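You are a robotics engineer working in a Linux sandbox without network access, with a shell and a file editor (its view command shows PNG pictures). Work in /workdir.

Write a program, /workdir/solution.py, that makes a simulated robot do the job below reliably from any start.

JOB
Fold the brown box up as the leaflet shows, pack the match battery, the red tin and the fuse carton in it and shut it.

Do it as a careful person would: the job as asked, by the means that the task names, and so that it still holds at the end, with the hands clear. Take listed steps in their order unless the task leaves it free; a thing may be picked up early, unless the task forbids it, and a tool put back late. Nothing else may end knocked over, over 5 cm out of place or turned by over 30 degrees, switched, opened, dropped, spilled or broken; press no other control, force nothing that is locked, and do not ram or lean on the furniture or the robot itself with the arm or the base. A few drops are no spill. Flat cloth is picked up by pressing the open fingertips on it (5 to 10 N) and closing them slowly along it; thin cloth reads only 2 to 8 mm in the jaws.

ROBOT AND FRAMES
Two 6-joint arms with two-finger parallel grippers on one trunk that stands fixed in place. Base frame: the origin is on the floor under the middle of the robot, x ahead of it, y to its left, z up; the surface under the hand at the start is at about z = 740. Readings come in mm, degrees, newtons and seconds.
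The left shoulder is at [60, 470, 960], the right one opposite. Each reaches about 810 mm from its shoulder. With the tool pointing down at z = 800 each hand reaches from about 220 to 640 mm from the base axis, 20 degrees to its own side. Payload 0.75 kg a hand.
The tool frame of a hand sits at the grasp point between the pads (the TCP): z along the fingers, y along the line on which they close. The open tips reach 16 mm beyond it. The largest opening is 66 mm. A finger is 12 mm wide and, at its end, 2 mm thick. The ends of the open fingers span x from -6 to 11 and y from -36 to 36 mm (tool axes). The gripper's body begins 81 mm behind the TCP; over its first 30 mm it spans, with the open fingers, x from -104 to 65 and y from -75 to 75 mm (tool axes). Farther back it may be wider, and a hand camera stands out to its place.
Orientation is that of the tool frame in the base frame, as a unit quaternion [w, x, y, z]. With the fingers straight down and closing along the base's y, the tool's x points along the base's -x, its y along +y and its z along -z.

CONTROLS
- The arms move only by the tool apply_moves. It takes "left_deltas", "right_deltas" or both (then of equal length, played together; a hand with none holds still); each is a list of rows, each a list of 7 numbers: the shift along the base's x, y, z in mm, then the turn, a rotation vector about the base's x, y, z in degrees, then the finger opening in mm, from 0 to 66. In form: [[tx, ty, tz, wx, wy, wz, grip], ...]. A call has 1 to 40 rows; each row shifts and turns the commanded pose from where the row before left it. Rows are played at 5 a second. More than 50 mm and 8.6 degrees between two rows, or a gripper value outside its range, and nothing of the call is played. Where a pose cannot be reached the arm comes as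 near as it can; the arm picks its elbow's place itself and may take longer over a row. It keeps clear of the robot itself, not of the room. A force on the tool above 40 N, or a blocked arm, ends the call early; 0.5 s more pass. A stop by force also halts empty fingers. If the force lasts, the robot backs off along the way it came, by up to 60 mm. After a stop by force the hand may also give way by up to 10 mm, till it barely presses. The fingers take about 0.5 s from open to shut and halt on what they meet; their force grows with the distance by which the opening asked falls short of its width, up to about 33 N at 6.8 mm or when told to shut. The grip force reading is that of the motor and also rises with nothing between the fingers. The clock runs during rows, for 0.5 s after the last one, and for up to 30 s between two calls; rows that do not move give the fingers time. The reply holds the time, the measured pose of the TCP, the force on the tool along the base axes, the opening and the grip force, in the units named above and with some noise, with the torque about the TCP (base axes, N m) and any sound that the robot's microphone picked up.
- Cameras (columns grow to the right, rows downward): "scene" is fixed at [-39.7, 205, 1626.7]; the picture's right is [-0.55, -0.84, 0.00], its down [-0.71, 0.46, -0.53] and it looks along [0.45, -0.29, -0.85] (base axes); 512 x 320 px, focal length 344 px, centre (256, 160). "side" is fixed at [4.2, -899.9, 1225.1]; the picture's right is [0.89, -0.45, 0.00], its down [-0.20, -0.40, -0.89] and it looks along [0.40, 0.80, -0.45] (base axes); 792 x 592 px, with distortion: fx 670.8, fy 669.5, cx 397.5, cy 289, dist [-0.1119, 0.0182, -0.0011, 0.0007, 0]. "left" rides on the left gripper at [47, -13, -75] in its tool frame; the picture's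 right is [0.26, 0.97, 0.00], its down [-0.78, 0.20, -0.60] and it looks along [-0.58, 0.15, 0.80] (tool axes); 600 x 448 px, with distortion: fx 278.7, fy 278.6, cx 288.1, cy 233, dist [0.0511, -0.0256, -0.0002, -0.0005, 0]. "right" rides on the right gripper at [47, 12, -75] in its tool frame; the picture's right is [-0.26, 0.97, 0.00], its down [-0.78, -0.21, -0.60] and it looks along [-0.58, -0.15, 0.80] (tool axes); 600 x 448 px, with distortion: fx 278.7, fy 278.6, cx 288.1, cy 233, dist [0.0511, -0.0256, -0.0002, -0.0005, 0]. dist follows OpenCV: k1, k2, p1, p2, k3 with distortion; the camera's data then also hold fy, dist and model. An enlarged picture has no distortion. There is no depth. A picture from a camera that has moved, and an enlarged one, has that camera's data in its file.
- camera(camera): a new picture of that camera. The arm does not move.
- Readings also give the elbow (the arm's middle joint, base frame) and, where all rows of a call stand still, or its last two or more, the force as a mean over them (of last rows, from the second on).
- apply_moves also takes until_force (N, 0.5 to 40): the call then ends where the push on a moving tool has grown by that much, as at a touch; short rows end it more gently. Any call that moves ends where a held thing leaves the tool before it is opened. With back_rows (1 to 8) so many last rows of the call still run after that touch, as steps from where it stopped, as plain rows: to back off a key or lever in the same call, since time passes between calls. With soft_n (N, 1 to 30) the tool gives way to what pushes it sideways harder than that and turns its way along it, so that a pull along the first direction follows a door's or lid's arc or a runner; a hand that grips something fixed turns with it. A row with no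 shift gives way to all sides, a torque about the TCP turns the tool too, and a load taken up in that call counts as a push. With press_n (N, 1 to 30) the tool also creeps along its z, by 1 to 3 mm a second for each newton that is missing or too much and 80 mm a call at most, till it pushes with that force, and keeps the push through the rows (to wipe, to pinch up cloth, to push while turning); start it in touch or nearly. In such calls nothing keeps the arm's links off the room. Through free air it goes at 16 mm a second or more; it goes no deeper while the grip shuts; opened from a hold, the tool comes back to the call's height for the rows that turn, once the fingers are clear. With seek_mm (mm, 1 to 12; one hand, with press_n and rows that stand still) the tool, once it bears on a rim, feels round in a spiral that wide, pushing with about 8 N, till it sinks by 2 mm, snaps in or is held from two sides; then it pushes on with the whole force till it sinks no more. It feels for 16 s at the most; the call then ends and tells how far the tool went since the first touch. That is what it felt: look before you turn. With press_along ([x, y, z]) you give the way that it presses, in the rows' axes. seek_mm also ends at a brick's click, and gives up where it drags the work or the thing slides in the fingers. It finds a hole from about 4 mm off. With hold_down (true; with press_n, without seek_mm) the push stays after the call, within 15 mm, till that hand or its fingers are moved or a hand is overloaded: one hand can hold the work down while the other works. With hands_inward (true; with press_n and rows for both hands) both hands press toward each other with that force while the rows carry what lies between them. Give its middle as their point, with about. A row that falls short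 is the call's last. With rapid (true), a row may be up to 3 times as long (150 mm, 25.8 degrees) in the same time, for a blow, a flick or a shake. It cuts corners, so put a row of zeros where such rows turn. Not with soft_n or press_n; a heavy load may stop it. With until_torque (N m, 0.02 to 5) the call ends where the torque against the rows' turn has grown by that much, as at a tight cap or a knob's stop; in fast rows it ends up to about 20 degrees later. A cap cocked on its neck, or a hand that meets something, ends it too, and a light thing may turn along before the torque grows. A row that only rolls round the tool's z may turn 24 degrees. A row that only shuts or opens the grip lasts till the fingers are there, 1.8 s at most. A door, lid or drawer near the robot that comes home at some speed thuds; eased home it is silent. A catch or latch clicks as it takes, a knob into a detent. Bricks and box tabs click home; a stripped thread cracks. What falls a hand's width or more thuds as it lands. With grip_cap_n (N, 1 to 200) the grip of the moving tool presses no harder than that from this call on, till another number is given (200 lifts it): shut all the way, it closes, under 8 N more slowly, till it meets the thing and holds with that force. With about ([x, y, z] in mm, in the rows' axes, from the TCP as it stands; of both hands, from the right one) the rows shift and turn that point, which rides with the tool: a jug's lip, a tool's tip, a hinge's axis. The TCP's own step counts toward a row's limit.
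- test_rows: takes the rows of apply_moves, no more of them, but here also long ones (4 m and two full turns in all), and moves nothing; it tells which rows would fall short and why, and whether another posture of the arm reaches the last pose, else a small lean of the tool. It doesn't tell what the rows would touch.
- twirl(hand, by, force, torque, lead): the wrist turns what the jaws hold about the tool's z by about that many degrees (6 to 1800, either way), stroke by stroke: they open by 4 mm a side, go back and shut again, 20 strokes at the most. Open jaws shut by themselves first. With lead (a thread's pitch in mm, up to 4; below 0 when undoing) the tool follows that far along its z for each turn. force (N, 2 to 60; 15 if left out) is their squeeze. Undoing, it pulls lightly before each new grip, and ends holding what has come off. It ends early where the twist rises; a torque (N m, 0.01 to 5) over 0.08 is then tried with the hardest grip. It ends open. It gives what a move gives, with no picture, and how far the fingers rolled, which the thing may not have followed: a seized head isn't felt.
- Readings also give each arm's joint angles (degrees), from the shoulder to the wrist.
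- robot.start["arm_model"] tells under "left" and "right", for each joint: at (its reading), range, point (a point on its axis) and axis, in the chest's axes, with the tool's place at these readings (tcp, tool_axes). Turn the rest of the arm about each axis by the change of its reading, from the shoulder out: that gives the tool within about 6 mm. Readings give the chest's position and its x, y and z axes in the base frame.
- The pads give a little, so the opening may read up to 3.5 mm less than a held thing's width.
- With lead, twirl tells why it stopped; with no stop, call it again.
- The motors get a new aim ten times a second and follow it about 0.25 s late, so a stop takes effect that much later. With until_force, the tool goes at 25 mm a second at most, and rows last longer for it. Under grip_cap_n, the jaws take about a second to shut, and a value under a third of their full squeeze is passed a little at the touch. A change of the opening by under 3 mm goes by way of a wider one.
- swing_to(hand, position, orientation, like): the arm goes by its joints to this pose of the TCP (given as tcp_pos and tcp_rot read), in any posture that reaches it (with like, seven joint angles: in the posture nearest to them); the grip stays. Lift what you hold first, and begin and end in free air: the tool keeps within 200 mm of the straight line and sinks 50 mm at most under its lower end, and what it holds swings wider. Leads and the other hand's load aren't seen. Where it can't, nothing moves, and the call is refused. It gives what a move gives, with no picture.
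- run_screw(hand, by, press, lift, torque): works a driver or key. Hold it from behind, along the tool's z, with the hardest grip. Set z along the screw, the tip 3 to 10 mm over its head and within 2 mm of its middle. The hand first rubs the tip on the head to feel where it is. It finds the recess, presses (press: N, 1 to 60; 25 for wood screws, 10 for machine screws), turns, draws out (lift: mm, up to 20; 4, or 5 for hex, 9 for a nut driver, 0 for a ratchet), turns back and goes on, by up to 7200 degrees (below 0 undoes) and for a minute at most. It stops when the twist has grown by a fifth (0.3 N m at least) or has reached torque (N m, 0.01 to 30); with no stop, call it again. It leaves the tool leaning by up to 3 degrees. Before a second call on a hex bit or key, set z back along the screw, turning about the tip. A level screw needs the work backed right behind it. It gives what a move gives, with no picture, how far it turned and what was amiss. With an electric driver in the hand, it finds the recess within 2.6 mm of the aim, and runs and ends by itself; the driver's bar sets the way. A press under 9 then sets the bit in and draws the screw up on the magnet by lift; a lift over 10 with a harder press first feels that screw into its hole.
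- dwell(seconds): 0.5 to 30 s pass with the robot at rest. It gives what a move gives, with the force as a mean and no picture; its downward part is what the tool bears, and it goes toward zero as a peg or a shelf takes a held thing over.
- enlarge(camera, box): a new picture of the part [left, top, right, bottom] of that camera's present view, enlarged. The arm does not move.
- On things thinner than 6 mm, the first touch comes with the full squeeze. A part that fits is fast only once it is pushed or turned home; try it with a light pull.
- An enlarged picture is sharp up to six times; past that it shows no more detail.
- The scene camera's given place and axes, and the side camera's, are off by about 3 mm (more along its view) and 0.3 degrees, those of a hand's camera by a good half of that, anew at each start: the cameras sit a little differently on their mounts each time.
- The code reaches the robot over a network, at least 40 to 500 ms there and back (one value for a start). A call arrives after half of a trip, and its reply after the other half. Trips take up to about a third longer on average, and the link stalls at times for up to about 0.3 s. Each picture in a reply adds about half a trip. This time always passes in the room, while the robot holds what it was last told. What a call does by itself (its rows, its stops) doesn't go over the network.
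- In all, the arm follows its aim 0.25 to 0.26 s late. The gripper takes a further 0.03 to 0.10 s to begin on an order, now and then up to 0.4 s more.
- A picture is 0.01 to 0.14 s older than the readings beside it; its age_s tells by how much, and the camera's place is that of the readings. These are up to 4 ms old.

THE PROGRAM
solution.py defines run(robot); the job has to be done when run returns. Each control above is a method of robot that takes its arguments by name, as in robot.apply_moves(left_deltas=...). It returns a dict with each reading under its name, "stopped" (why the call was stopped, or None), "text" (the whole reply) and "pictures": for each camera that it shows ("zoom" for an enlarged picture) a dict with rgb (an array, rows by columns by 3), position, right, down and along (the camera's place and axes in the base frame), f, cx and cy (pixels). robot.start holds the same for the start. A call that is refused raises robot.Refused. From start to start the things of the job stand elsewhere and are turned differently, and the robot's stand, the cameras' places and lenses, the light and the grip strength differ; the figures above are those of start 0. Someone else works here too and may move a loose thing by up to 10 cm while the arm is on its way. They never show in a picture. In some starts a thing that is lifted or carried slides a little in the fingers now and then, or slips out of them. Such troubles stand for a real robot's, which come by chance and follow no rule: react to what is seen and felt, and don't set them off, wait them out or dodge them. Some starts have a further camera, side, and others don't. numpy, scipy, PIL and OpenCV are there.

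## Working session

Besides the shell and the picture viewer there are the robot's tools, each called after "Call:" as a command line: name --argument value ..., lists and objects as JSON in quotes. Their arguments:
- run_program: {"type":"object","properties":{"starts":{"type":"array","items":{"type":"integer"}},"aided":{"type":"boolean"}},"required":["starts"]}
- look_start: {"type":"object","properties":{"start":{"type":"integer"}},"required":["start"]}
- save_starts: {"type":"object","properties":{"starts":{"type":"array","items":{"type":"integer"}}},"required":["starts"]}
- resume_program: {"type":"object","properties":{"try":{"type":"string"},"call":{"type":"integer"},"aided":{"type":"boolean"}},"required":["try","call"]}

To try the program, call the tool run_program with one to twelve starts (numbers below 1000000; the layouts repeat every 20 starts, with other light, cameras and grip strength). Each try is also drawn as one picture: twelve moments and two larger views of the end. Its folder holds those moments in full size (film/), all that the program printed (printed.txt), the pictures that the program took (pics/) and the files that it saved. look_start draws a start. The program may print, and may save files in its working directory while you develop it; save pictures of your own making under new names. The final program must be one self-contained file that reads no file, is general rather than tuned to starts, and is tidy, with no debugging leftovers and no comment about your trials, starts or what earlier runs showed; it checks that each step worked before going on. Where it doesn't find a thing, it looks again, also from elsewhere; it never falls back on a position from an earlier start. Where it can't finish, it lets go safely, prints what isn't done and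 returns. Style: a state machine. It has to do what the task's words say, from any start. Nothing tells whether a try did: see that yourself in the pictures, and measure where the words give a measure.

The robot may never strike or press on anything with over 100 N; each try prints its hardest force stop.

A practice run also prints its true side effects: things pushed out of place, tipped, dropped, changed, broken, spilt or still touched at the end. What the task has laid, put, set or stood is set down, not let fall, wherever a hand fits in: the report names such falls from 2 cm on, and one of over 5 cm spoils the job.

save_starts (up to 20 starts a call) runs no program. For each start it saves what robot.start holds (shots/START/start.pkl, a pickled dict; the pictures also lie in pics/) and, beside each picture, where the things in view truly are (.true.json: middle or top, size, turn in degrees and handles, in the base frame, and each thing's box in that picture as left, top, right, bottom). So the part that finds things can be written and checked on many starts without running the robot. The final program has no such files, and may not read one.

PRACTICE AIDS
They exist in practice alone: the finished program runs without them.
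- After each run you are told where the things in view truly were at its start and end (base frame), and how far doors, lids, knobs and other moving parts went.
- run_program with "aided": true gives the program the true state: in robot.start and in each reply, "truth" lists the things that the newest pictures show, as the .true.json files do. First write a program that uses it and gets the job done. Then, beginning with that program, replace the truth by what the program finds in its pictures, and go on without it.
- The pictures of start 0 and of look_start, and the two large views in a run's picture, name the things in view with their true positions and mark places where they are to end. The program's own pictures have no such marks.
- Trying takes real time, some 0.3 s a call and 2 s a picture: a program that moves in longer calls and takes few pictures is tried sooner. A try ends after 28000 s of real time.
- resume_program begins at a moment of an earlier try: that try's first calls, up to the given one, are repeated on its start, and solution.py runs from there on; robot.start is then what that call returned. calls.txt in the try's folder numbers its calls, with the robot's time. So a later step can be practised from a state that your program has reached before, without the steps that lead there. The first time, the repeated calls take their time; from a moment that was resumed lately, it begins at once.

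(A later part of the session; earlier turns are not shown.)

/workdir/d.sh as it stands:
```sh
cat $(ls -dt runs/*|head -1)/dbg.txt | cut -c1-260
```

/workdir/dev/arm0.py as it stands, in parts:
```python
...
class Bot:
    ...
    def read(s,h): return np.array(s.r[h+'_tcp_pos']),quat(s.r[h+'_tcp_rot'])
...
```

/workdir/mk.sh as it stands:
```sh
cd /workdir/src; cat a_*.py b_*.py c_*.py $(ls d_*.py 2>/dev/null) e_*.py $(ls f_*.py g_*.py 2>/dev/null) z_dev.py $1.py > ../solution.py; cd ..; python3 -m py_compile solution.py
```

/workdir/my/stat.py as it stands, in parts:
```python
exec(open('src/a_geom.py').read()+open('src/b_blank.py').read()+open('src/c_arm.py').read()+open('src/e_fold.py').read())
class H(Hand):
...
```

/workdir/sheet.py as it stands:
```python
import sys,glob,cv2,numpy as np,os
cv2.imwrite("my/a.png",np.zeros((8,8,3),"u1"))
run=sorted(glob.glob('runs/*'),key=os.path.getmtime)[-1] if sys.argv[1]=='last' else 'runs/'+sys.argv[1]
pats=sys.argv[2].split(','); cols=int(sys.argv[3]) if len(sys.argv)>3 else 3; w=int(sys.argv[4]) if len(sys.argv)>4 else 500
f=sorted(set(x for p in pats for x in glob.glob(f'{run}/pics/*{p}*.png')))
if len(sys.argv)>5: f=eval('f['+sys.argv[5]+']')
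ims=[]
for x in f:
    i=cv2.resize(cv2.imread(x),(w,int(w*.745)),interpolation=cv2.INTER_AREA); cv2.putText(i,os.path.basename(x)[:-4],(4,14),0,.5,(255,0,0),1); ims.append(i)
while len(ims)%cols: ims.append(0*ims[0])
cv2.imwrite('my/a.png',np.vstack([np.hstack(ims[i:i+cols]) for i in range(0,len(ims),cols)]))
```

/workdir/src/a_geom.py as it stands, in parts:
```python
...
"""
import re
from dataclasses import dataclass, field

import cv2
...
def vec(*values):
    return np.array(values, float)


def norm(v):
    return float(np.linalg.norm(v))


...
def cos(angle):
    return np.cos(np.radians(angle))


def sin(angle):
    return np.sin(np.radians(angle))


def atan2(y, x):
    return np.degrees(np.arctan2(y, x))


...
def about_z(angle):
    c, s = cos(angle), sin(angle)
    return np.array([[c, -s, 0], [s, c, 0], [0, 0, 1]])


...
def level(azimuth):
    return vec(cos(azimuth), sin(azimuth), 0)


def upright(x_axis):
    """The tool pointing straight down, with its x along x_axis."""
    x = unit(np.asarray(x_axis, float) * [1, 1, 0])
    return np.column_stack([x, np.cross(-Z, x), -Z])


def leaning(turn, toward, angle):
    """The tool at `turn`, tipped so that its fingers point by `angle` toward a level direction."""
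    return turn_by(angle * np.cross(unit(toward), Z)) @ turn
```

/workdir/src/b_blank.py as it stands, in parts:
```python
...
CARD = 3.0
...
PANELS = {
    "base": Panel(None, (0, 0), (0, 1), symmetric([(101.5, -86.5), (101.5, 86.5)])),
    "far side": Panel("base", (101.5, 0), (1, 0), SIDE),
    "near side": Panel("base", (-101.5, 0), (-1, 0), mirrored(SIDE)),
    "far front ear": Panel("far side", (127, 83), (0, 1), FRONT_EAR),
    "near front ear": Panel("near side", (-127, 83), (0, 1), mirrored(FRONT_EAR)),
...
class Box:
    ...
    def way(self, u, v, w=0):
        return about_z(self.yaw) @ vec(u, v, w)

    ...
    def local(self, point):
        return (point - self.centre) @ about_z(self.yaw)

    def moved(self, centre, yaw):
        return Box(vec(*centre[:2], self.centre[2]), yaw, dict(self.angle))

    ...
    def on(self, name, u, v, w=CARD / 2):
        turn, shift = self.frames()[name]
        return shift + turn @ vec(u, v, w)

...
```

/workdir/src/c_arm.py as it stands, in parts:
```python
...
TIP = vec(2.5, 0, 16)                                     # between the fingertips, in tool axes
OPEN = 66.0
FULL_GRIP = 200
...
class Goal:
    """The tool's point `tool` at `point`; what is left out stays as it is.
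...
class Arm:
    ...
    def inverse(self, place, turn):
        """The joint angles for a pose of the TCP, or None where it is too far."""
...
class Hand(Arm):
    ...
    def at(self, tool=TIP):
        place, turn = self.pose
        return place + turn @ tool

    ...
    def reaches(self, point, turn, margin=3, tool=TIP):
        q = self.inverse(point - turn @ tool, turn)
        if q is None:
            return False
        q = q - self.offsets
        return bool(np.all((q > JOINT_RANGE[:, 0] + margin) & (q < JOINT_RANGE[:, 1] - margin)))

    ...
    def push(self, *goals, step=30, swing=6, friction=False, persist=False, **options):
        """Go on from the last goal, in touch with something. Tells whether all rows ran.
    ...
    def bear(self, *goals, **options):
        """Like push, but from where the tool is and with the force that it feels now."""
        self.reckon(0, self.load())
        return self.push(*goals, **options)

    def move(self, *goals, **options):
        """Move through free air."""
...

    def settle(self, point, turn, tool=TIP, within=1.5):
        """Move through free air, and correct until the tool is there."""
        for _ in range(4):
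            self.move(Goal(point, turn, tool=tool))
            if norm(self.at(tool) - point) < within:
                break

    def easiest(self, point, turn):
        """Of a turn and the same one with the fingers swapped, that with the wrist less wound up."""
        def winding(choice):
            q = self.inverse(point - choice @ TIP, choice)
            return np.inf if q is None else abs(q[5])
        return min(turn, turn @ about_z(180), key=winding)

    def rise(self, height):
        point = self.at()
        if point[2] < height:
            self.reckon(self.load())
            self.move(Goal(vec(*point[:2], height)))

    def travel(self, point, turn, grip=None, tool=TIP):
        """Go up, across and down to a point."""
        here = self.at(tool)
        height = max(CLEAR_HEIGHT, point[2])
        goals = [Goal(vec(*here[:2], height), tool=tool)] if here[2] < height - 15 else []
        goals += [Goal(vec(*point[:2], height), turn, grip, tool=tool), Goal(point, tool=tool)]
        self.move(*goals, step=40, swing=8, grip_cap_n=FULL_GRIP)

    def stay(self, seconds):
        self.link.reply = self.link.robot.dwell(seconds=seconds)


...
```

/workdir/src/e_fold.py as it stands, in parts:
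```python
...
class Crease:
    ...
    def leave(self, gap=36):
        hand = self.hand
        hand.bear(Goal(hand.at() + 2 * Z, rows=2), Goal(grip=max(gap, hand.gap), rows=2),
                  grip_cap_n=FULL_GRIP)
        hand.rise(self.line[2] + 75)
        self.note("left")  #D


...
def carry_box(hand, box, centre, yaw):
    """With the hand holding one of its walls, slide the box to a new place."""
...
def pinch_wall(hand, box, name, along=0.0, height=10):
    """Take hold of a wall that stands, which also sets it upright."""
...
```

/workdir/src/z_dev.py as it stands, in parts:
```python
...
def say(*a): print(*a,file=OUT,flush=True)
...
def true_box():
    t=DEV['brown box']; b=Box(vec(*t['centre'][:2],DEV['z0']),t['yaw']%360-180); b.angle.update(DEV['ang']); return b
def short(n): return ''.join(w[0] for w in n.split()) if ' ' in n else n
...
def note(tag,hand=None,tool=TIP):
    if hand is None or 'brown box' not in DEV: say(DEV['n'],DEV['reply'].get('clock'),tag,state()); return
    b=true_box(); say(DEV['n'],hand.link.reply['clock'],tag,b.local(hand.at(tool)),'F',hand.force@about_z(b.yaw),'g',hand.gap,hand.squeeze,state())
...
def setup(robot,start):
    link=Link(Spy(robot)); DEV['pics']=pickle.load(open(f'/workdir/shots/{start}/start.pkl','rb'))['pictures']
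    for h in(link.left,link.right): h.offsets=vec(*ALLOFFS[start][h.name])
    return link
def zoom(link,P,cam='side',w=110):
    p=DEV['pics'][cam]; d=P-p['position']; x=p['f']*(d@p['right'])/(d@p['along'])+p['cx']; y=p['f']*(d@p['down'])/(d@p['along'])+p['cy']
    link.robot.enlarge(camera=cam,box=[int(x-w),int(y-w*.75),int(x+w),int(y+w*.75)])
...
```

```bash
cd /workdir && python3 - <<'E'
s=open('src/c_arm.py').read()
s=s.replace('''    def settle(self,''','''    def can(self, *goals):
        """Whether the arm could follow these goals."""
        try:
            rows, _ = copy(self).rows(goals, 48, 8, False)
        except Trouble:
            return False
        reply = self.link.robot.test_rows(**{f"{self.name}_deltas": rows[:40]})
        return "would fall short" not in reply["text"]

    def settle(self,''')
open('src/c_arm.py','w').write(s)
s=open('src/a_geom.py').read()
s=s.replace("import re\n","import re\nfrom copy import copy\n")
open('src/a_geom.py','w').write(s)
E
cat > src/f_pack.py <<'E'

# ---------------------------------------------------------------- the things to pack

@dataclass
class Item:
    name: str
    size: tuple               # length, width and height
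    berth: tuple              # its place in the box, and the way its length lies there
    centre: np.ndarray = None  # the middle of its underside
    yaw: float = 0.0           # the way its length lies

    @property
    def round(self):
        return self.size[0] == self.size[1]


GRASP_HEIGHT = 4.0    # of the fingertips over the underside


def grasps(hand, item):
    """The ways to hold an item across its width, the more upright ones first."""
    away = atan2(*(item.centre - hand.shoulder)[1::-1])
    yaws = away + vec(0, 30, -30, 60, -60, 90) if item.round else [item.yaw]
    point = item.centre + GRASP_HEIGHT * Z
    for pitch in (0, 8, -8, 16, -16):
        for yaw in yaws:
            turn = hand.easiest(point, leaning(upright(level(yaw)), level(yaw), pitch))
            if hand.reaches(point, turn, 2) and hand.reaches(point + 70 * Z, turn, 2):
                yield turn


def pick_up(hand, item, turn):
    """Tells whether the item is in the hand."""
    point = item.centre + GRASP_HEIGHT * Z
    hand.travel(point + 40 * Z, turn, OPEN)
    hand.settle(point + 28 * Z, turn, within=2.5)
    hand.move(Goal(point), step=12)
    note("around", hand)  #D
    hand.move(Goal(grip=0, rows=4), grip_cap_n=18)
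    note("gripped", hand)  #D
    if not holds(hand, item):
        return False
    hand.move(Goal(point + 75 * Z), step=20)
    return holds(hand, item)


def holds(hand, item):
    return abs(hand.gap - item.size[1]) < 6 and hand.squeeze > 4


def put_down(hand, item, turn, spot, yaws):
    """Carry the held item over a spot, turn it one of the given ways, and set it down."""
    point = spot + GRASP_HEIGHT * Z
    choices = [about_z(yaw - item.yaw + half) @ turn for yaw in yaws for half in (0, 180)]
    turn = min((choice for choice in choices if hand.reaches(point, choice, 1)),
               key=lambda choice: abs(hand.inverse(point - choice @ TIP, choice)[5]))
    hand.move(Goal(point + 72 * Z, turn), step=25)
    hand.settle(point + 30 * Z, turn, within=3)
    hand.move(Goal(point + 4 * Z), Goal(point - Z), step=8)
    note("set", hand)  #D
    hand.bear(Goal(hand.at(), grip=min(OPEN, item.size[1] + 14), rows=3), grip_cap_n=FULL_GRIP)
    hand.rise(spot[2] + 80)
E
cat >> src/z_dev.py <<'E'
ITEMS=[Item('match battery',(96,34,19),(0,-40,0)),Item('red tin',(50,50,22),(-42,20,0)),Item('fuse carton',(62,42,21),(38,20,0))]
def true_item(it,z0):
    t=DEV[it.name]; it.centre=vec(*t['centre'][:2],z0+t['foot_top_z'][0]-740); it.yaw=t['yaw']+(90 if 'batt' in it.name else 0); return it
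E
cat > src/t7.py <<'E'
def run(robot):
    link=setup(robot,15); L,R=link.left,link.right
    look=lambda: link.robot.camera(camera='scene')
    look(); b=true_box()
    c=pinch_wall(L,b,'near side',along=-45); carry_box(L,b,(365,35),0); c.leave()
    for it in ITEMS:
        look(); b=true_box(); true_item(it,740.3); turn=next(grasps(L,it)); say(it.name,pick_up(L,it,turn),L.force)
        put_down(L,it,turn,b.at(*it.berth[:2],CARD+2.3),[b.yaw]); say(b.local(vec(*DEV[it.name]['centre'])))
    L.travel(vec(300,250,900),upright(-Y))
    zoom(link,true_box().at(0,-100,30),w=150); note('end')
E
sh mk.sh t7; cat runs/060_start15/calls.txt | tail -3
```

```text
392 697.3 s apply_moves
393 701.1 s apply_moves
394 701.3 s enlarge
```

Call:
resume_program --try "060_start15" --call 394 --aided true

```text
start 15: the program ran to its end; ended at 778 s after 46 calls; force stops 2, the hardest at 46 N; side effects: none; picture: runs/061_start15/film.png
truly, at the start (base frame, mm): brown box middle [316.0, -6.0, 741.0], turned 174.0 degrees; match battery middle [346.0, 224.0, 749.0], turned -81.0 degrees; brown box inside top [316.0, -8.0, 743.0], turned 174.0 degrees; red tin middle [516.0, 372.0, 751.0], turned 127.0 degrees; fuse carton middle [517.0, 255.0, 750.0], turned 170.0 degrees; brown box right side middle [189.0, 7.0, 741.0], turned to 0.0 degrees (shut 90.0, open 0.0); brown box front wall middle [327.0, 106.0, 741.0], turned to -0.0 degrees (shut 90.0, open 0.0); brown box back wall middle [304.0, -118.0, 741.0], turned to -0.0 degrees (shut 90.0, open 0.0); brown box wall top middle [330.0, 134.0, 741.0], turned to -0.0 degrees (shut 90.0, open 0.0); brown box right front ear middle [201.0, 119.0, 741.0], turned to -0.0 degrees (shut 90.0,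 open 0.0); brown box right back ear middle [178.0, -104.0, 741.0], turned to 0.0 degrees (shut 90.0, open 0.0); brown box left side middle [442.0, -19.0, 741.0], turned to 0.0 degrees (shut 90.0, open 0.0); brown box inner wall middle [333.0, 163.0, 741.0], turned to -0.0 degrees (shut 90.0, open 0.0); brown box left front ear middle [453.0, 93.0, 741.0], turned to -0.0 degrees (shut 90.0, open 0.0); brown box left back ear middle [431.0, -130.0, 741.0], turned to 0.0 degrees (shut 90.0, open 0.0); brown box lid middle [294.0, -224.0, 741.0], turned to 0.0 degrees (shut 90.0, open 0.0)
truly, at the end (base frame, mm): brown box middle [365.0, 32.0, 741.0], turned 179.0 degrees; match battery middle [364.0, -8.0, 752.0], turned -92.0 degrees; brown box inside top [365.0, 31.0, 743.0], turned 179.0 degrees; red tin middle [328.0, 56.0, 754.0], turned -2.0 degrees; fuse carton middle [400.0, 49.0, 753.0], turned 179.0 degrees; brown box wall top middle [367.0, 116.0, 793.0], turned to 75.7 degrees (shut 90.0, open 0.0); brown box front wall middle [367.0, 119.0, 767.0], turned to 89.6 degrees (shut 90.0, open 0.0); brown box inner wall middle [367.0, 112.0, 769.0], turned to 103.2 degrees (shut 90.0, open 0.0); brown box lid flap middle [358.0, -275.0, 761.0], turned to 70.5 degrees (shut 90.0, open 0.0); brown box right side middle [263.0, 35.0, 767.0], turned to 89.6 degrees (shut 90.0, open 0.0); brown box right lid wing middle [262.0, -188.0, 761.0], turned to 87.6 degrees (shut 90.0, open 0.0); brown box lid middle [360.0, -187.0, 741.0], turned to -0.0 degrees (shut 90.0, open 0.0); brown box left side middle [467.0, 30.0, 767.0], turned to 88.7 degrees (shut 90.0, open 0.0); brown box left lid wing middle [457.0, -192.0, 761.0], turned to 88.8 degrees (shut 90.0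, open 0.0); brown box right back ear middle [290.0, -53.0, 767.0], turned to 82.4 degrees (shut 90.0, open 0.0); brown box left back ear middle [437.0, -58.0, 768.0], turned to 79.2 degrees (shut 90.0, open 0.0)
truly, parts that move: brown box right side turns from 90 (shut) to 0 (open) degrees: 0 at the start, 0 to 89.6 on the way, 89.6 at the end; brown box front wall turns from 90 (shut) to 0 (open) degrees: -0 at the start, -0 to 90.2 on the way, 89.6 at the end; brown box back wall turns from 90 (shut) to 0 (open) degrees: -0 at the start, -0.7 to -0 on the way, 0 at the end; brown box wall top turns from 90 (shut) to 0 (open) degrees: -0 at the start, -0 to 78.2 on the way, 75.7 at the end; brown box right front ear turns from 90 (shut) to 0 (open) degrees: -0 at the start, -0 to -0 on the way, -0 at the end; brown box right back ear turns from 90 (shut) to 0 (open) degrees: 0 at the start, 0 to 82.7 on the way, 82.4 at the end; brown box left side turns from 90 (shut) to 0 (open) degrees: 0 at the start, 0 to 88.8 on the way, 88.7 at the end; brown box inner wall turns from 90 (shut) to 0 (open) degrees: -0 at the start, -0 to 103.4 on the way, 103.2 at the end
```

```bash
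cd /workdir && sh d.sh; python3 sheet.py last zoom 1 800 -1:
```

```text
5 710.9 pinched in [ -2.3 -47.   12.8] out [ 1.8 12.8] phi 0 F [ 1. -2.  4.] g 2.1 32.9 near side 89.2  376 -21 5
8 715.4 left in [-26.1 -40.8  77.5] out [11.6 77.2] phi -0 F [-0.  1. -4.] g 35.9 0.0 near side 89.6  365 32 -1
13 722.1 around [-24.2 192.2   7.6] F [-3.7  2.6  2.4] g 65.9 0.0 nw:88 flap:70 top:76 front:90 inner:103 ffe:90 ns:90 nbe:82 fw:89 fs:89 fbe:79 | 365 32 -1
14 725.0 gripped [-23.2 190.6   7.7] F [-1.6  0.6  3.1] g 33.4 16.6 nw:88 flap:70 top:76 front:90 inner:103 ffe:90 ns:90 nbe:82 fw:89 fs:89 fbe:79 | 365 32 -1
match battery True [-0.2 -0.8 -5.9]
18 731.8 set [ -0.2 -38.   10.1] F [ 1.1 -2.   2.7] g 33.4 16.2 nw:88 flap:70 top:76 front:90 inner:103 ffe:90 ns:90 nbe:82 fw:89 fs:89 fbe:79 | 365 32 -1
[ -0.3 -40.   13.9]
25 740.6 around [144.4 344.5   6.1] F [-1.   1.1  3.1] g 65.5 0.0 nw:88 flap:70 top:76 front:90 inner:103 ffe:90 ns:90 nbe:82 fw:89 fs:89 fbe:79 | 365 32 -1
26 742.9 gripped [144.  343.8   5.6] F [-1.1  0.1  5.1] g 48.7 16.3 nw:88 flap:70 top:76 front:90 inner:103 ffe:90 ns:90 nbe:82 fw:89 fs:89 fbe:79 | 365 32 -1
red tin True [ 0.9  0.3 -4.9]
30 752.2 set [-41.1  22.7   7.3] F [-2.7  2.7  5.3] g 48.7 15.5 nw:88 flap:70 top:76 front:90 inner:103 ffe:90 ns:90 nbe:82 fw:89 fs:89 fbe:79 | 365 32 -1
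[-37.4  23.4  15.9]
36 761.3 around [146.  224.7   6.4] F [-6.8  3.7  3.1] g 63.7 0.0 nw:88 flap:70 top:76 front:90 inner:103 ffe:90 ns:90 nbe:82 fw:89 fs:89 fbe:79 | 365 32 -1
37 764.0 gripped [147.2 223.6   6.2] F [-2.6  1.6  4. ] g 41.2 15.5 nw:88 flap:70 top:76 front:90 inner:103 ffe:90 ns:90 nbe:82 fw:89 fs:89 fbe:79 | 365 32 -1
fuse carton True [ 1.2 -0.6 -4.9]
42 771.5 set [36.3 19.1  8.1] F [-0.8  0.7  5.2] g 41.2 15.3 nw:88 flap:70 top:76 front:90 inner:103 ffe:90 ns:90 nbe:82 fw:89 fs:89 fbe:79 | 365 32 -1
[34.7 17.6 14.9]
46 None end nw:88 flap:70 top:76 front:90 inner:103 ffe:90 ns:90 nbe:82 fw:89 fs:89 fbe:79 | 365 32 -1
```

View /workdir/my/a.png

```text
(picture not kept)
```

```bash
cd /workdir; tail -2 runs/061_start15/calls.txt; ls runs | tail -3; ls src
```

```text
439 777.9 s apply_moves
440 778.0 s enlarge
059_start15
060_start15
061_start15
a_geom.py
b_blank.py
c_arm.py
e_fold.py
f_pack.py
t1.py
t2.py
t3.py
t4.py
t5.py
t6.py
t7.py
z_dev.py
```

```bash
cd /workdir && cat >> src/f_pack.py <<'E'


# ---------------------------------------------------------------- the lid

class Lid:
    """The right hand raises the lid from behind and braces it, the left one tucks the flap in."""

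    def __init__(self, link, box):
        self.left, self.right, self.box = link.left, link.right, box
        self.ahead = box.way(0, 1)

    def bent(self, back, lid, flap=None):
        state = self.box.moved(self.box.centre, self.box.yaw)
        state.angle.update(back=back, lid=lid, flap=flap or self.box.angle["flap"])
        return state

    def on_lid(self, back, lid, distance):
        return self.bent(back, lid).on("lid", 0, PANELS["lid"].pivot[1] - distance, 0)

    def rolled(self, hand, roll):
        """Closing along the box's length, with the fingers pointing ahead by `roll`."""
        straight = hand.easiest(self.box.at(0, -60, 60), upright(self.box.way(1, 0)))
        return leaning(straight, self.ahead, roll)

    def finger(self, hand, gap, ahead):
        """The tip of the finger that is ahead (1) or behind (-1)."""
        return TIP + ahead * np.sign(self.rolled(hand, 0)[:, 1] @ self.ahead) * gap / 2 * Y

    def astride(self, hand, behind, ahead, **more):
        span = ahead - behind
        return Goal((ahead + behind) / 2, self.rolled(hand, atan2(span[2], span @ self.ahead)),
                    norm(span), **more)

    def hold_box(self):
        hand, spot = self.left, self.box.at(-101.5, 30, 37)
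        turn = leaning(hand.easiest(spot, upright(self.ahead)), -self.ahead, 42)
        hand.travel(spot + 45 * Z, turn, 26)
        hand.settle(spot + 30 * Z, turn, within=2.5)
        hand.move(Goal(spot), Goal(grip=0, rows=3), step=12)
        note("held", hand)  #D
        return hand.gap > .8

    def release_box(self):
        hand = self.left
        hand.bear(Goal(hand.at(), grip=20, rows=3))
        hand.move(Goal(hand.at() + self.box.way(0, 70, 50)))

    def lift(self):
        """Raise the lid by its flap, far enough for it to stay off the table."""
        hand = self.right
        pinch_wall(hand, self.box, "flap", height=18)

        def held(back, lid, flap):
            return Goal(self.bent(back, lid, flap).on("flap", 0, -301 - 19),
                        self.rolled(hand, 90 - back - lid - flap))

        arc = [held(8, 0, 82), held(20, 0, 72), held(33, 2, 64), held(45, 5, 60), held(56, 10, 58)]
        hand.move(*arc, step=20)
        note("lifted", hand)  #D
        hand.move(arc[3], arc[2], held(24, 0, 68), Goal(grip=36, rows=3), step=20)
        hand.move(Goal(hand.at() + 55 * Z - 15 * self.ahead))
        note("let go", hand)  #D

    def raise_from_behind(self):
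        hand, turn = self.right, self.rolled(self.right, 62)
        start = self.box.at(0, -330, 34)
        hand.move(Goal(self.box.at(0, -345, 150), grip=0), Goal(start + 30 * Z, turn), step=40, swing=8)
        hand.settle(start, turn, within=3)
        note("behind", hand)  #D
        hinge = self.box.at(0, -86.5)
        for part in (((10, 192), (25, 188), (40, 184)), ((55, 180), (70, 174), (80, 160)),
                     ((86, 135), (90, 110))):
            hand.move(*[Goal(hinge + r * (sin(a) * Z - cos(a) * self.ahead)) for a, r in part], step=15)
            self.left.link.robot.camera(camera="scene"); note("raise", hand)  #D
        for lid in (15, 25, 35):
            hand.move(Goal(self.on_lid(90, lid, 44)), step=6)
            self.left.link.robot.camera(camera="scene"); note("raise", hand)  #D

    def braced(self, lid, **more):
        return self.astride(self.right, self.bent(90, lid).on("back", 0, -86.5 - 32, 0),
                            self.on_lid(90, lid, 42), **more)

    def fold_over(self):
        hand = self.right
        upper = self.finger(hand, 30, 1)
        for goal in (Goal(self.on_lid(90, 42, 43), None, 30, tool=upper, rows=3), self.braced(48, rows=3),
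                     self.braced(58, rows=4)):
            hand.move(goal, persist=True)
            self.left.link.robot.camera(camera="scene"); note("fold", hand)  #D

    def tucking(self, lid, flap, **more):
        return self.astride(self.left, self.on_lid(90, lid, 127),
                            self.bent(90, lid, flap).on("flap", 0, -301 - 23, 0), **more)

    def tuck(self):
        hand, rest = self.left, self.box.angle["flap"]
        first = self.tucking(50, rest - 10)
        first.grip = OPEN
        hand.travel(first.point + 25 * Z, first.turn, OPEN)
        hand.settle(first.point, first.turn, within=2.5)
        for lid, flap in ((58, rest - 5), (66, rest), (67, 86), (68, 101), (73, 101), (79, 99)):
            hand.move(self.tucking(lid, flap, rows=3), persist=True)
            self.left.link.robot.camera(camera="scene"); note("tuck", hand); note("   R", self.right)  #D
            zoom(hand.link, self.box.at(0, 40, 60), w=130)  #D
        tip = self.finger(hand, hand.gap + 10, -1)
        hand.move(Goal(self.on_lid(90, 80, 127), self.rolled(hand, 8), hand.gap + 10, tool=tip, rows=3),
                  Goal(self.on_lid(90, 80, 132), self.rolled(hand, 14), 14, tool=self.finger(hand, 14, -1), rows=3),
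                  persist=True)
        self.left.link.robot.camera(camera="scene"); note("tucked", hand)  #D
        hand.push(Goal(self.on_lid(90, 90, 140), self.rolled(hand, 0), rows=4), Goal(force=-15 * Z, rows=3))
        self.left.link.robot.camera(camera="scene"); note("home", hand)  #D
E
cat > src/t8.py <<'E'
def run(robot):
    link=setup(robot,15); L,R=link.left,link.right; L.offsets[1]+=.33
    look=lambda: link.robot.camera(camera='scene')
    look(); lid=Lid(link,true_box())
    lid.hold_box(); lid.lift(); look(); note('rest'); lid.raise_from_behind()
    zoom(link,true_box().at(0,0,60),w=190)
    lid.release_box(); look(); note('released'); lid.box=true_box(); lid.fold_over()
    zoom(link,true_box().at(0,0,60),w=190)
    lid.box=true_box(); lid.tuck()
    L.bear(Goal(L.at()+5*Z,rows=2)); L.rise(900); look(); note('L off')
    R.bear(Goal(R.at()+5*Z-8*Y,rows=2)); R.rise(900); look(); note('R off')
    zoom(link,true_box().at(0,0,30),w=130); R.stay(5); look(); note('end')
E
cat >> src/z_dev.py <<'E'
SHOW=None
_state=state
def state():
    s=_state()
    if not SHOW or not s: return s
    return ' '.join(f"{short(k)}:{DEV['ang'].get(k,0):.0f}" for k in SHOW)+' |'+s.split('|')[1]
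E
sed -i "1i SHOW=['back','lid','flap','far wing','near wing','top','far side','near side']" src/t8.py; sh mk.sh t8
```

```text
(no output)
```

Call:
resume_program --try "061_start15" --call 440 --aided true

```text
start 15: the program ran to its end; ended at 864 s after 71 calls; force stops 2, the hardest at 40 N; side effects: spares box flap is still touched; picture: runs/062_start15/film.png
truly, at the start (base frame, mm): brown box middle [316.0, -6.0, 741.0], turned 174.0 degrees; match battery middle [346.0, 224.0, 749.0], turned -81.0 degrees; brown box inside top [316.0, -8.0, 743.0], turned 174.0 degrees; red tin middle [516.0, 372.0, 751.0], turned 127.0 degrees; fuse carton middle [517.0, 255.0, 750.0], turned 170.0 degrees; brown box right side middle [189.0, 7.0, 741.0], turned to 0.0 degrees (shut 90.0, open 0.0); brown box front wall middle [327.0, 106.0, 741.0], turned to -0.0 degrees (shut 90.0, open 0.0); brown box back wall middle [304.0, -118.0, 741.0], turned to -0.0 degrees (shut 90.0, open 0.0); brown box wall top middle [330.0, 134.0, 741.0], turned to -0.0 degrees (shut 90.0, open 0.0); brown box right front ear middle [201.0, 119.0, 741.0], turned to -0.0 degrees (shut 90.0, open 0.0); brown box right back ear middle [178.0, -104.0, 741.0], turned to 0.0 degrees (shut 90.0, open 0.0); brown box left side middle [442.0, -19.0, 741.0], turned to 0.0 degrees (shut 90.0, open 0.0); brown box inner wall middle [333.0, 163.0, 741.0], turned to -0.0 degrees (shut 90.0, open 0.0); brown box left front ear middle [453.0, 93.0, 741.0], turned to -0.0 degrees (shut 90.0, open 0.0); brown box left back ear middle [431.0, -130.0, 741.0], turned to 0.0 degrees (shut 90.0, open 0.0); brown box lid middle [294.0, -224.0, 741.0], turned to 0.0 degrees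 (shut 90.0, open 0.0)
truly, at the end (base frame, mm): brown box middle [359.0, 162.0, 741.0], turned -172.0 degrees; match battery middle [366.0, 116.0, 752.0], turned -82.0 degrees; brown box inside top [359.0, 160.0, 743.0], turned -172.0 degrees; red tin middle [320.0, 172.0, 754.0], turned 7.0 degrees; fuse carton middle [392.0, 180.0, 753.0], turned -172.0 degrees; brown box lid flap middle [380.0, 11.0, 926.0], turned to 62.1 degrees (shut 90.0, open 0.0); brown box lid middle [380.0, 11.0, 833.0], turned to 65.8 degrees (shut 90.0, open 0.0); brown box left lid wing middle [474.0, 43.0, 840.0], turned to 88.5 degrees (shut 90.0, open 0.0); brown box wall top middle [348.0, 245.0, 793.0], turned to 75.6 degrees (shut 90.0, open 0.0); brown box right lid wing middle [280.0, 16.0, 840.0], turned to 87.2 degrees (shut 90.0, open 0.0); brown box inner wall middle [348.0, 241.0, 769.0], turned to 103.4 degrees (shut 90.0, open 0.0); brown box front wall middle [347.0, 248.0, 767.0], turned to 89.7 degrees (shut 90.0, open 0.0); brown box back wall middle [374.0, 51.0, 747.0], turned to 12.6 degrees (shut 90.0, open 0.0); brown box left back ear middle [444.0, 87.0, 768.0], turned to 84.4 degrees (shut 90.0, open 0.0); brown box left side middle [460.0, 176.0, 767.0], turned to 88.5 degrees (shut 90.0, open 0.0); brown box right side middle [259.0, 148.0, 767.0], turned to 90.6 degrees (shut 90.0, open 0.0)
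truly, parts that move: brown box right side turns from 90 (shut) to 0 (open) degrees: 0 at the start, 0 to 91 on the way, 90.6 at the end; brown box front wall turns from 90 (shut) to 0 (open) degrees: -0 at the start, -0 to 89.7 on the way, 89.7 at the end; brown box back wall turns from 90 (shut) to 0 (open) degrees: -0 at the start, -0.4 to 26.3 on the way, 12.6 at the end; brown box wall top turns from 90 (shut) to 0 (open) degrees: -0 at the start, -0 to 75.7 on the way, 75.6 at the end; brown box right front ear turns from 90 (shut) to 0 (open) degrees: -0 at the start, -0 to -0 on the way, -0 at the end; brown box right back ear turns from 90 (shut) to 0 (open) degrees: 0 at the start, 0 to 107.2 on the way, 83.8 at the end; brown box left side turns from 90 (shut) to 0 (open) degrees: 0 at the start, 0 to 88.7 on the way, 88.5 at the end; brown box inner wall turns from 90 (shut) to 0 (open) degrees: -0 at the start, -0 to 103.4 on the way, 103.4 at the end
```

```bash
cd /workdir && sh d.sh; python3 sheet.py last zoom 3 500 -9:
```

```text
5 789.6 held [-101.9   29.9   38.9] F [-1.6  3.4  4.8] g 1.7 32.9 back:0 lid:0 flap:70 fw:89 nw:88 top:76 fs:89 ns:90 | 365 32 -1
8 796.1 pinched in [-3.7 -1.4 20.8] out [ 0.2 20.8] phi 0 F [ 2. -4.  2.] g 1.9 33.1 flap 89.2  365 32 -1
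9 799.5 lifted [  -0.8 -170.8  200. ] F [ -7.1 -10.3  -6.5] g 1.8 33.1 back:26 lid:44 flap:54 fw:89 nw:88 top:76 fs:88 ns:90 | 367 31 -1 tilt 1
11 803.8 let go [   6.7 -294.4  168.5] F [-0.4  1.1 -4. ] g 35.5 0.1 back:5 lid:15 flap:62 fw:89 nw:88 top:76 fs:88 ns:90 | 365 30 -2
12 None rest back:5 lid:15 flap:62 fw:89 nw:88 top:76 fs:88 ns:90 | 365 30 -2
14 807.8 behind [   3.4 -326.9   32.8] F [-4.3 -0.6  3.9] g 0.0 25.3 back:5 lid:15 flap:62 fw:89 nw:88 top:76 fs:88 ns:90 | 365 30 -2
16 810.9 raise [   6.1 -226.3  114.9] F [-1.5 -2.  -5.5] g 0.0 25.9 back:18 lid:30 flap:62 fw:89 nw:88 top:76 fs:88 ns:90 | 365 30 -2
18 813.9 raise [   4.7 -113.   156.6] F [-4.6 -4.9  1.9] g 0.0 25.9 back:24 lid:75 flap:62 fw:89 nw:88 top:76 fs:88 ns:90 | 365 30 -1
20 815.5 raise [   3.7 -101.1  124.4] F [ -5.3 -13.3  17.4] g 0.0 25.6 back:21 lid:87 flap:62 fw:89 nw:88 top:76 fs:88 ns:90 | 371 40 3
   >> stopped in row 7 (right hand): the force on the tool passed its limit at 40 N (the readings are from after the stop); the commanded pose is now the measured one
22 817.8 raise [   5.1 -101.3  122.9] F [ 1.1 -0.6  0.6] g 0.0 26.0 back:22 lid:87 flap:62 fw:89 nw:88 top:76 fs:88 ns:91 | 375 46 5
24 820.2 raise [   8.9 -104.1  113.7] F [ -0.2 -12.4  19.8] g 0.0 25.4 back:22 lid:87 flap:62 fw:89 nw:89 top:76 fs:88 ns:91 | 377 49 6
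   >> stopped in row 8 (right hand): the force on the tool passed its limit at 40 N (the readings are from after the stop); the commanded pose is now the measured one
26 822.8 raise [   8.  -105.   113.5] F [ 0.5 -1.2 -0.7] g 0.0 26.1 back:22 lid:87 flap:62 fw:89 nw:89 top:76 fs:88 ns:91 | 380 55 9
30 None released back:18 lid:83 flap:62 fw:89 nw:88 top:76 fs:88 ns:91 | 378 70 9
32 827.1 fold [   5.4 -135.7   69.4] F [-3.8 -4.3  4.4] g 30.3 0.0 back:12 lid:86 flap:62 fw:88 nw:87 top:76 fs:88 ns:91 | 364 135 9
34 828.9 fold [   6.2 -154.3   56.8] F [-4.5 -4.   3.2] g 58.4 0.2 back:12 lid:78 flap:62 fw:88 nw:87 top:76 fs:88 ns:91 | 361 149 9
36 830.5 fold [   4.7 -163.2   49. ] F [-0.9 -0.7 -4.2] g 55.9 0.0 back:12 lid:73 flap:62 fw:88 nw:87 top:76 fs:88 ns:91 | 359 161 8
42 839.0 tuck [  0.2  47.1 128.3] F [ 4.7 -6.8 -1. ] g 53.9 0.2 back:14 lid:72 flap:62 fw:88 nw:87 top:76 fs:88 ns:91 | 359 161 8
42 839.0    R [   5.2 -161.1   51.8] F [ 0.2  0.1 -3.7] g 56.4 0.0 back:14 lid:72 flap:62 fw:88 nw:87 top:76 fs:88 ns:91 | 359 161 8
45 840.6 tuck [  1.   55.4 106.5] F [ 5.  -5.9 -2.3] g 53.9 0.0 back:15 lid:72 flap:62 fw:88 nw:87 top:76 fs:88 ns:91 | 359 161 8
45 840.6    R [   5.5 -160.8   52.4] F [ 0.1 -1.9 -3.4] g 56.4 0.0 back:15 lid:72 flap:62 fw:88 nw:87 top:76 fs:88 ns:91 | 359 161 8
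48 842.2 tuck [ -1.7  52.8 100.2] F [ 5.9 -5.3 -2.5] g 46.8 0.1 back:15 lid:72 flap:62 fw:88 nw:87 top:76 fs:88 ns:91 | 359 161 8
48 842.2    R [   5.7 -160.6   52.8] F [ 0.8 -0.  -3.2] g 56.4 0.0 back:15 lid:72 flap:62 fw:88 nw:87 top:76 fs:88 ns:91 | 359 161 8
51 843.8 tuck [ 0.  49.7 97.3] F [ 3.7 -5.1 -3.2] g 41.9 0.1 back:15 lid:72 flap:62 fw:88 nw:87 top:76 fs:88 ns:91 | 359 161 8
51 843.8    R [   5.7 -160.5   53.3] F [-0.1  0.1 -2.5] g 56.4 0.0 back:15 lid:72 flap:62 fw:88 nw:87 top:76 fs:88 ns:91 | 359 161 8
54 845.5 tuck [ 0.8 54.6 85.3] F [0.9 0.1 3. ] g 41.9 0.0 back:15 lid:72 flap:62 fw:88 nw:87 top:76 fs:88 ns:91 | 359 161 8
54 845.5    R [   5.8 -160.4   53.7] F [ 0.7 -0.1 -2.9] g 56.4 0.2 back:15 lid:72 flap:62 fw:88 nw:87 top:76 fs:88 ns:91 | 359 161 8
57 847.1 tuck [-0.4 57.7 69.8] F [ 1.4 -0.4  3.4] g 41.9 0.1 back:15 lid:72 flap:62 fw:88 nw:87 top:76 fs:88 ns:91 | 359 161 8
57 847.1    R [   6.2 -160.3   54.2] F [ 1.9 -1.1 -3.5] g 56.4 0.1 back:15 lid:72 flap:62 fw:88 nw:87 top:76 fs:88 ns:91 | 359 161 8
60 849.9 tucked [-1.1 49.3 79.3] F [-3.4  5.5  1.4] g 13.9 0.2 back:15 lid:72 flap:62 fw:88 nw:87 top:76 fs:88 ns:91 | 359 161 8
62 852.1 home [-2.4 57.7 46.6] F [ 2.6 -3.9 -0.4] g 13.9 0.1 back:15 lid:72 flap:62 fw:88 nw:87 top:76 fs:88 ns:91 | 359 161 8
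65 None L off back:15 lid:72 flap:62 fw:88 nw:87 top:76 fs:88 ns:91 | 359 161 8
68 None R off back:13 lid:67 flap:62 fw:88 nw:87 top:76 fs:88 ns:91 | 359 162 8
71 None end back:13 lid:66 flap:62 fw:88 nw:87 top:76 fs:88 ns:91 | 359 162 8
```

View /workdir/my/a.png

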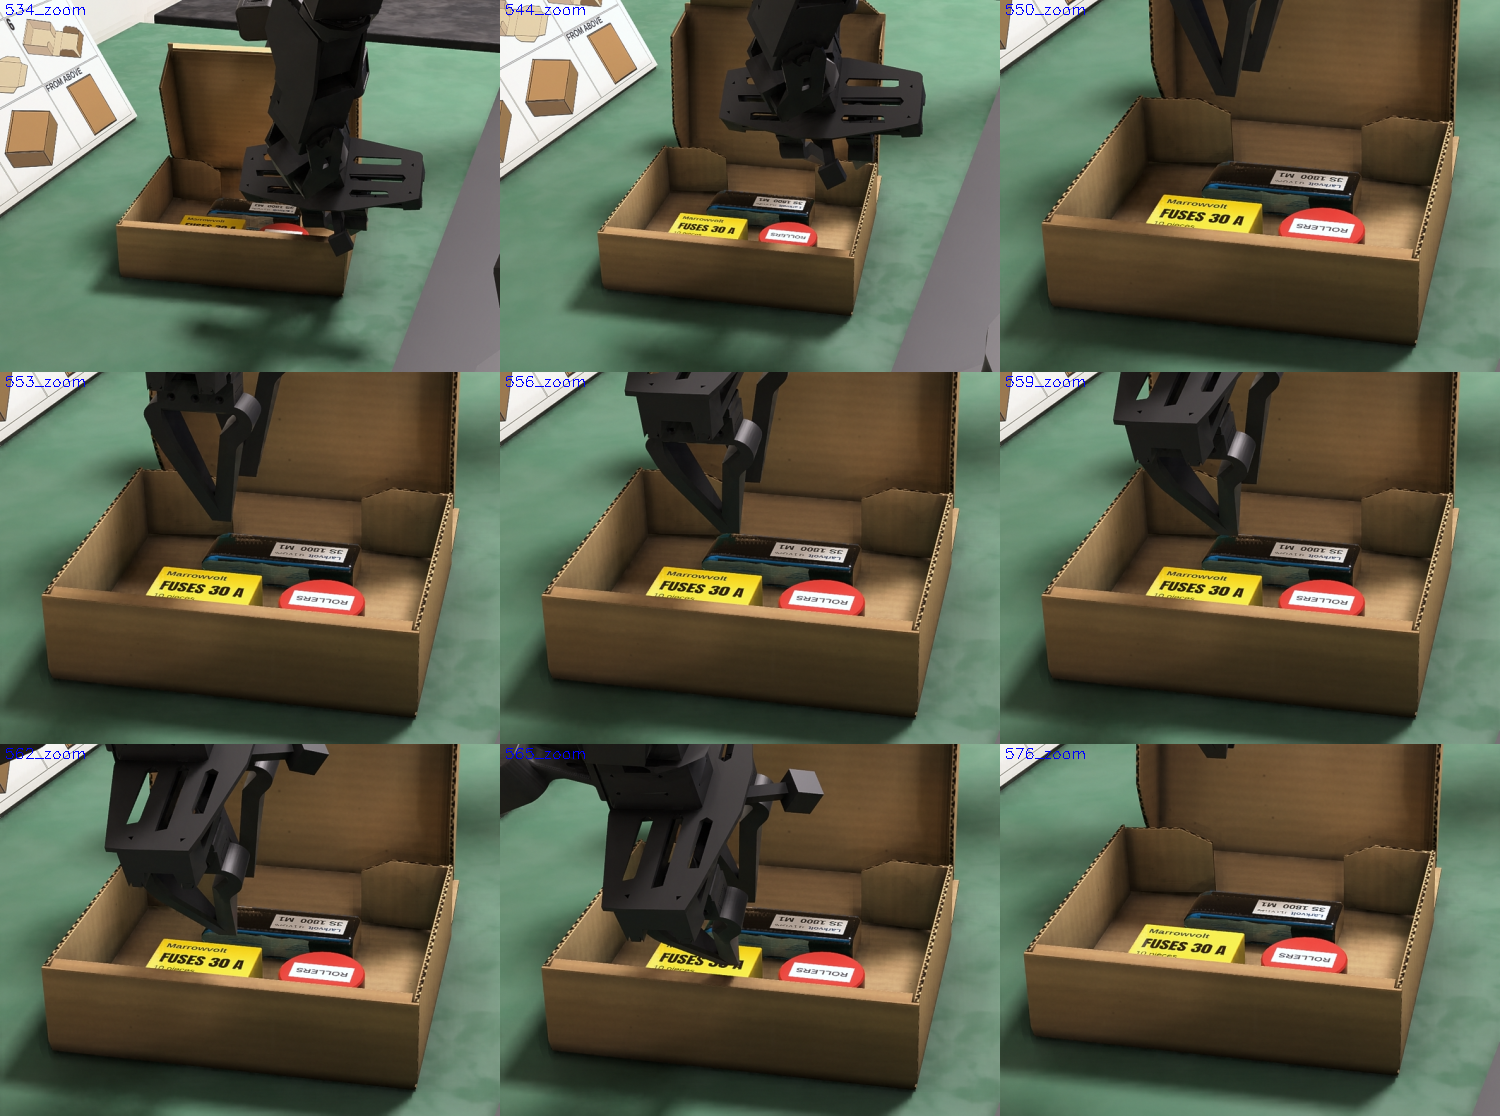

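```bash
cd /workdir && python3 - <<'E'
s=open('src/f_pack.py').read()
s=s.replace("self.box.at(-101.5, 30, 37)","self.box.at(-101.5, 46, 43)").replace("-self.ahead, 42)","-self.ahead, 50)")
a=s.index('        for part in (((10, 192)'); b=s.index('    def tucking(')
s=s[:a]+'''        def polar(angle, radius):
            return Goal(hinge + radius * (sin(angle) * Z - cos(angle) * self.ahead))

        for part in ([polar(10, 192), polar(25, 188), polar(40, 184), polar(55, 180), polar(70, 172)],
                     [Goal(self.box.at(0, v, w)) for v, w in ((-160, 110), (-154, 60), (-146, 30))]):
            hand.move(*part, step=15)
            self.left.link.robot.camera(camera="scene"); note("raise", hand)  #D
        for part in ((32, 40), (48, 56), (64, 72), (80, 88, 93)):
            hand.move(*[polar(angle, 60) for angle in part], step=5)
            self.left.link.robot.camera(camera="scene"); note("raise", hand)  #D

    def braced(self, lid, distance, height, **more):
        return self.astride(self.right, self.bent(90, lid).on("back", 0, -86.5 - height, 0),
                            self.on_lid(90, lid, distance), **more)

    def fold_over(self):
        hand = self.right
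        for state in ((33, 13, 40), (45, 24, 36), (54, 35, 33), (61, 44, 32)):
            hand.move(self.braced(*state, rows=4), persist=True)
            self.left.link.robot.camera(camera="scene"); note("fold", hand)  #D

'''+s[b:]
s=s.replace("hand.move(Goal(hand.at() + self.box.way(0, 70, 50)))","hand.move(Goal(hand.at() + self.box.way(0, 10, 14)), Goal(hand.at() + self.box.way(0, 80, 50)))")
open('src/f_pack.py','w').write(s)
E
cat > src/t8.py <<'E'
SHOW=['back','lid','flap','far wing','near wing','top','far side','near side']
def run(robot):
    link=setup(robot,15); L,R=link.left,link.right; L.offsets[1]+=.33
    look=lambda: link.robot.camera(camera='scene')
    look(); lid=Lid(link,true_box())
    lid.hold_box(); lid.lift(); look(); note('rest'); lid.raise_from_behind()
    zoom(link,true_box().at(0,0,60),w=190)
    lid.fold_over()
    zoom(link,true_box().at(0,0,60),w=190)
    lid.release_box(); look(); note('released',R)
    zoom(link,true_box().at(0,0,60),w=190)
E
sh mk.sh t8
```

```text
(no output)
```

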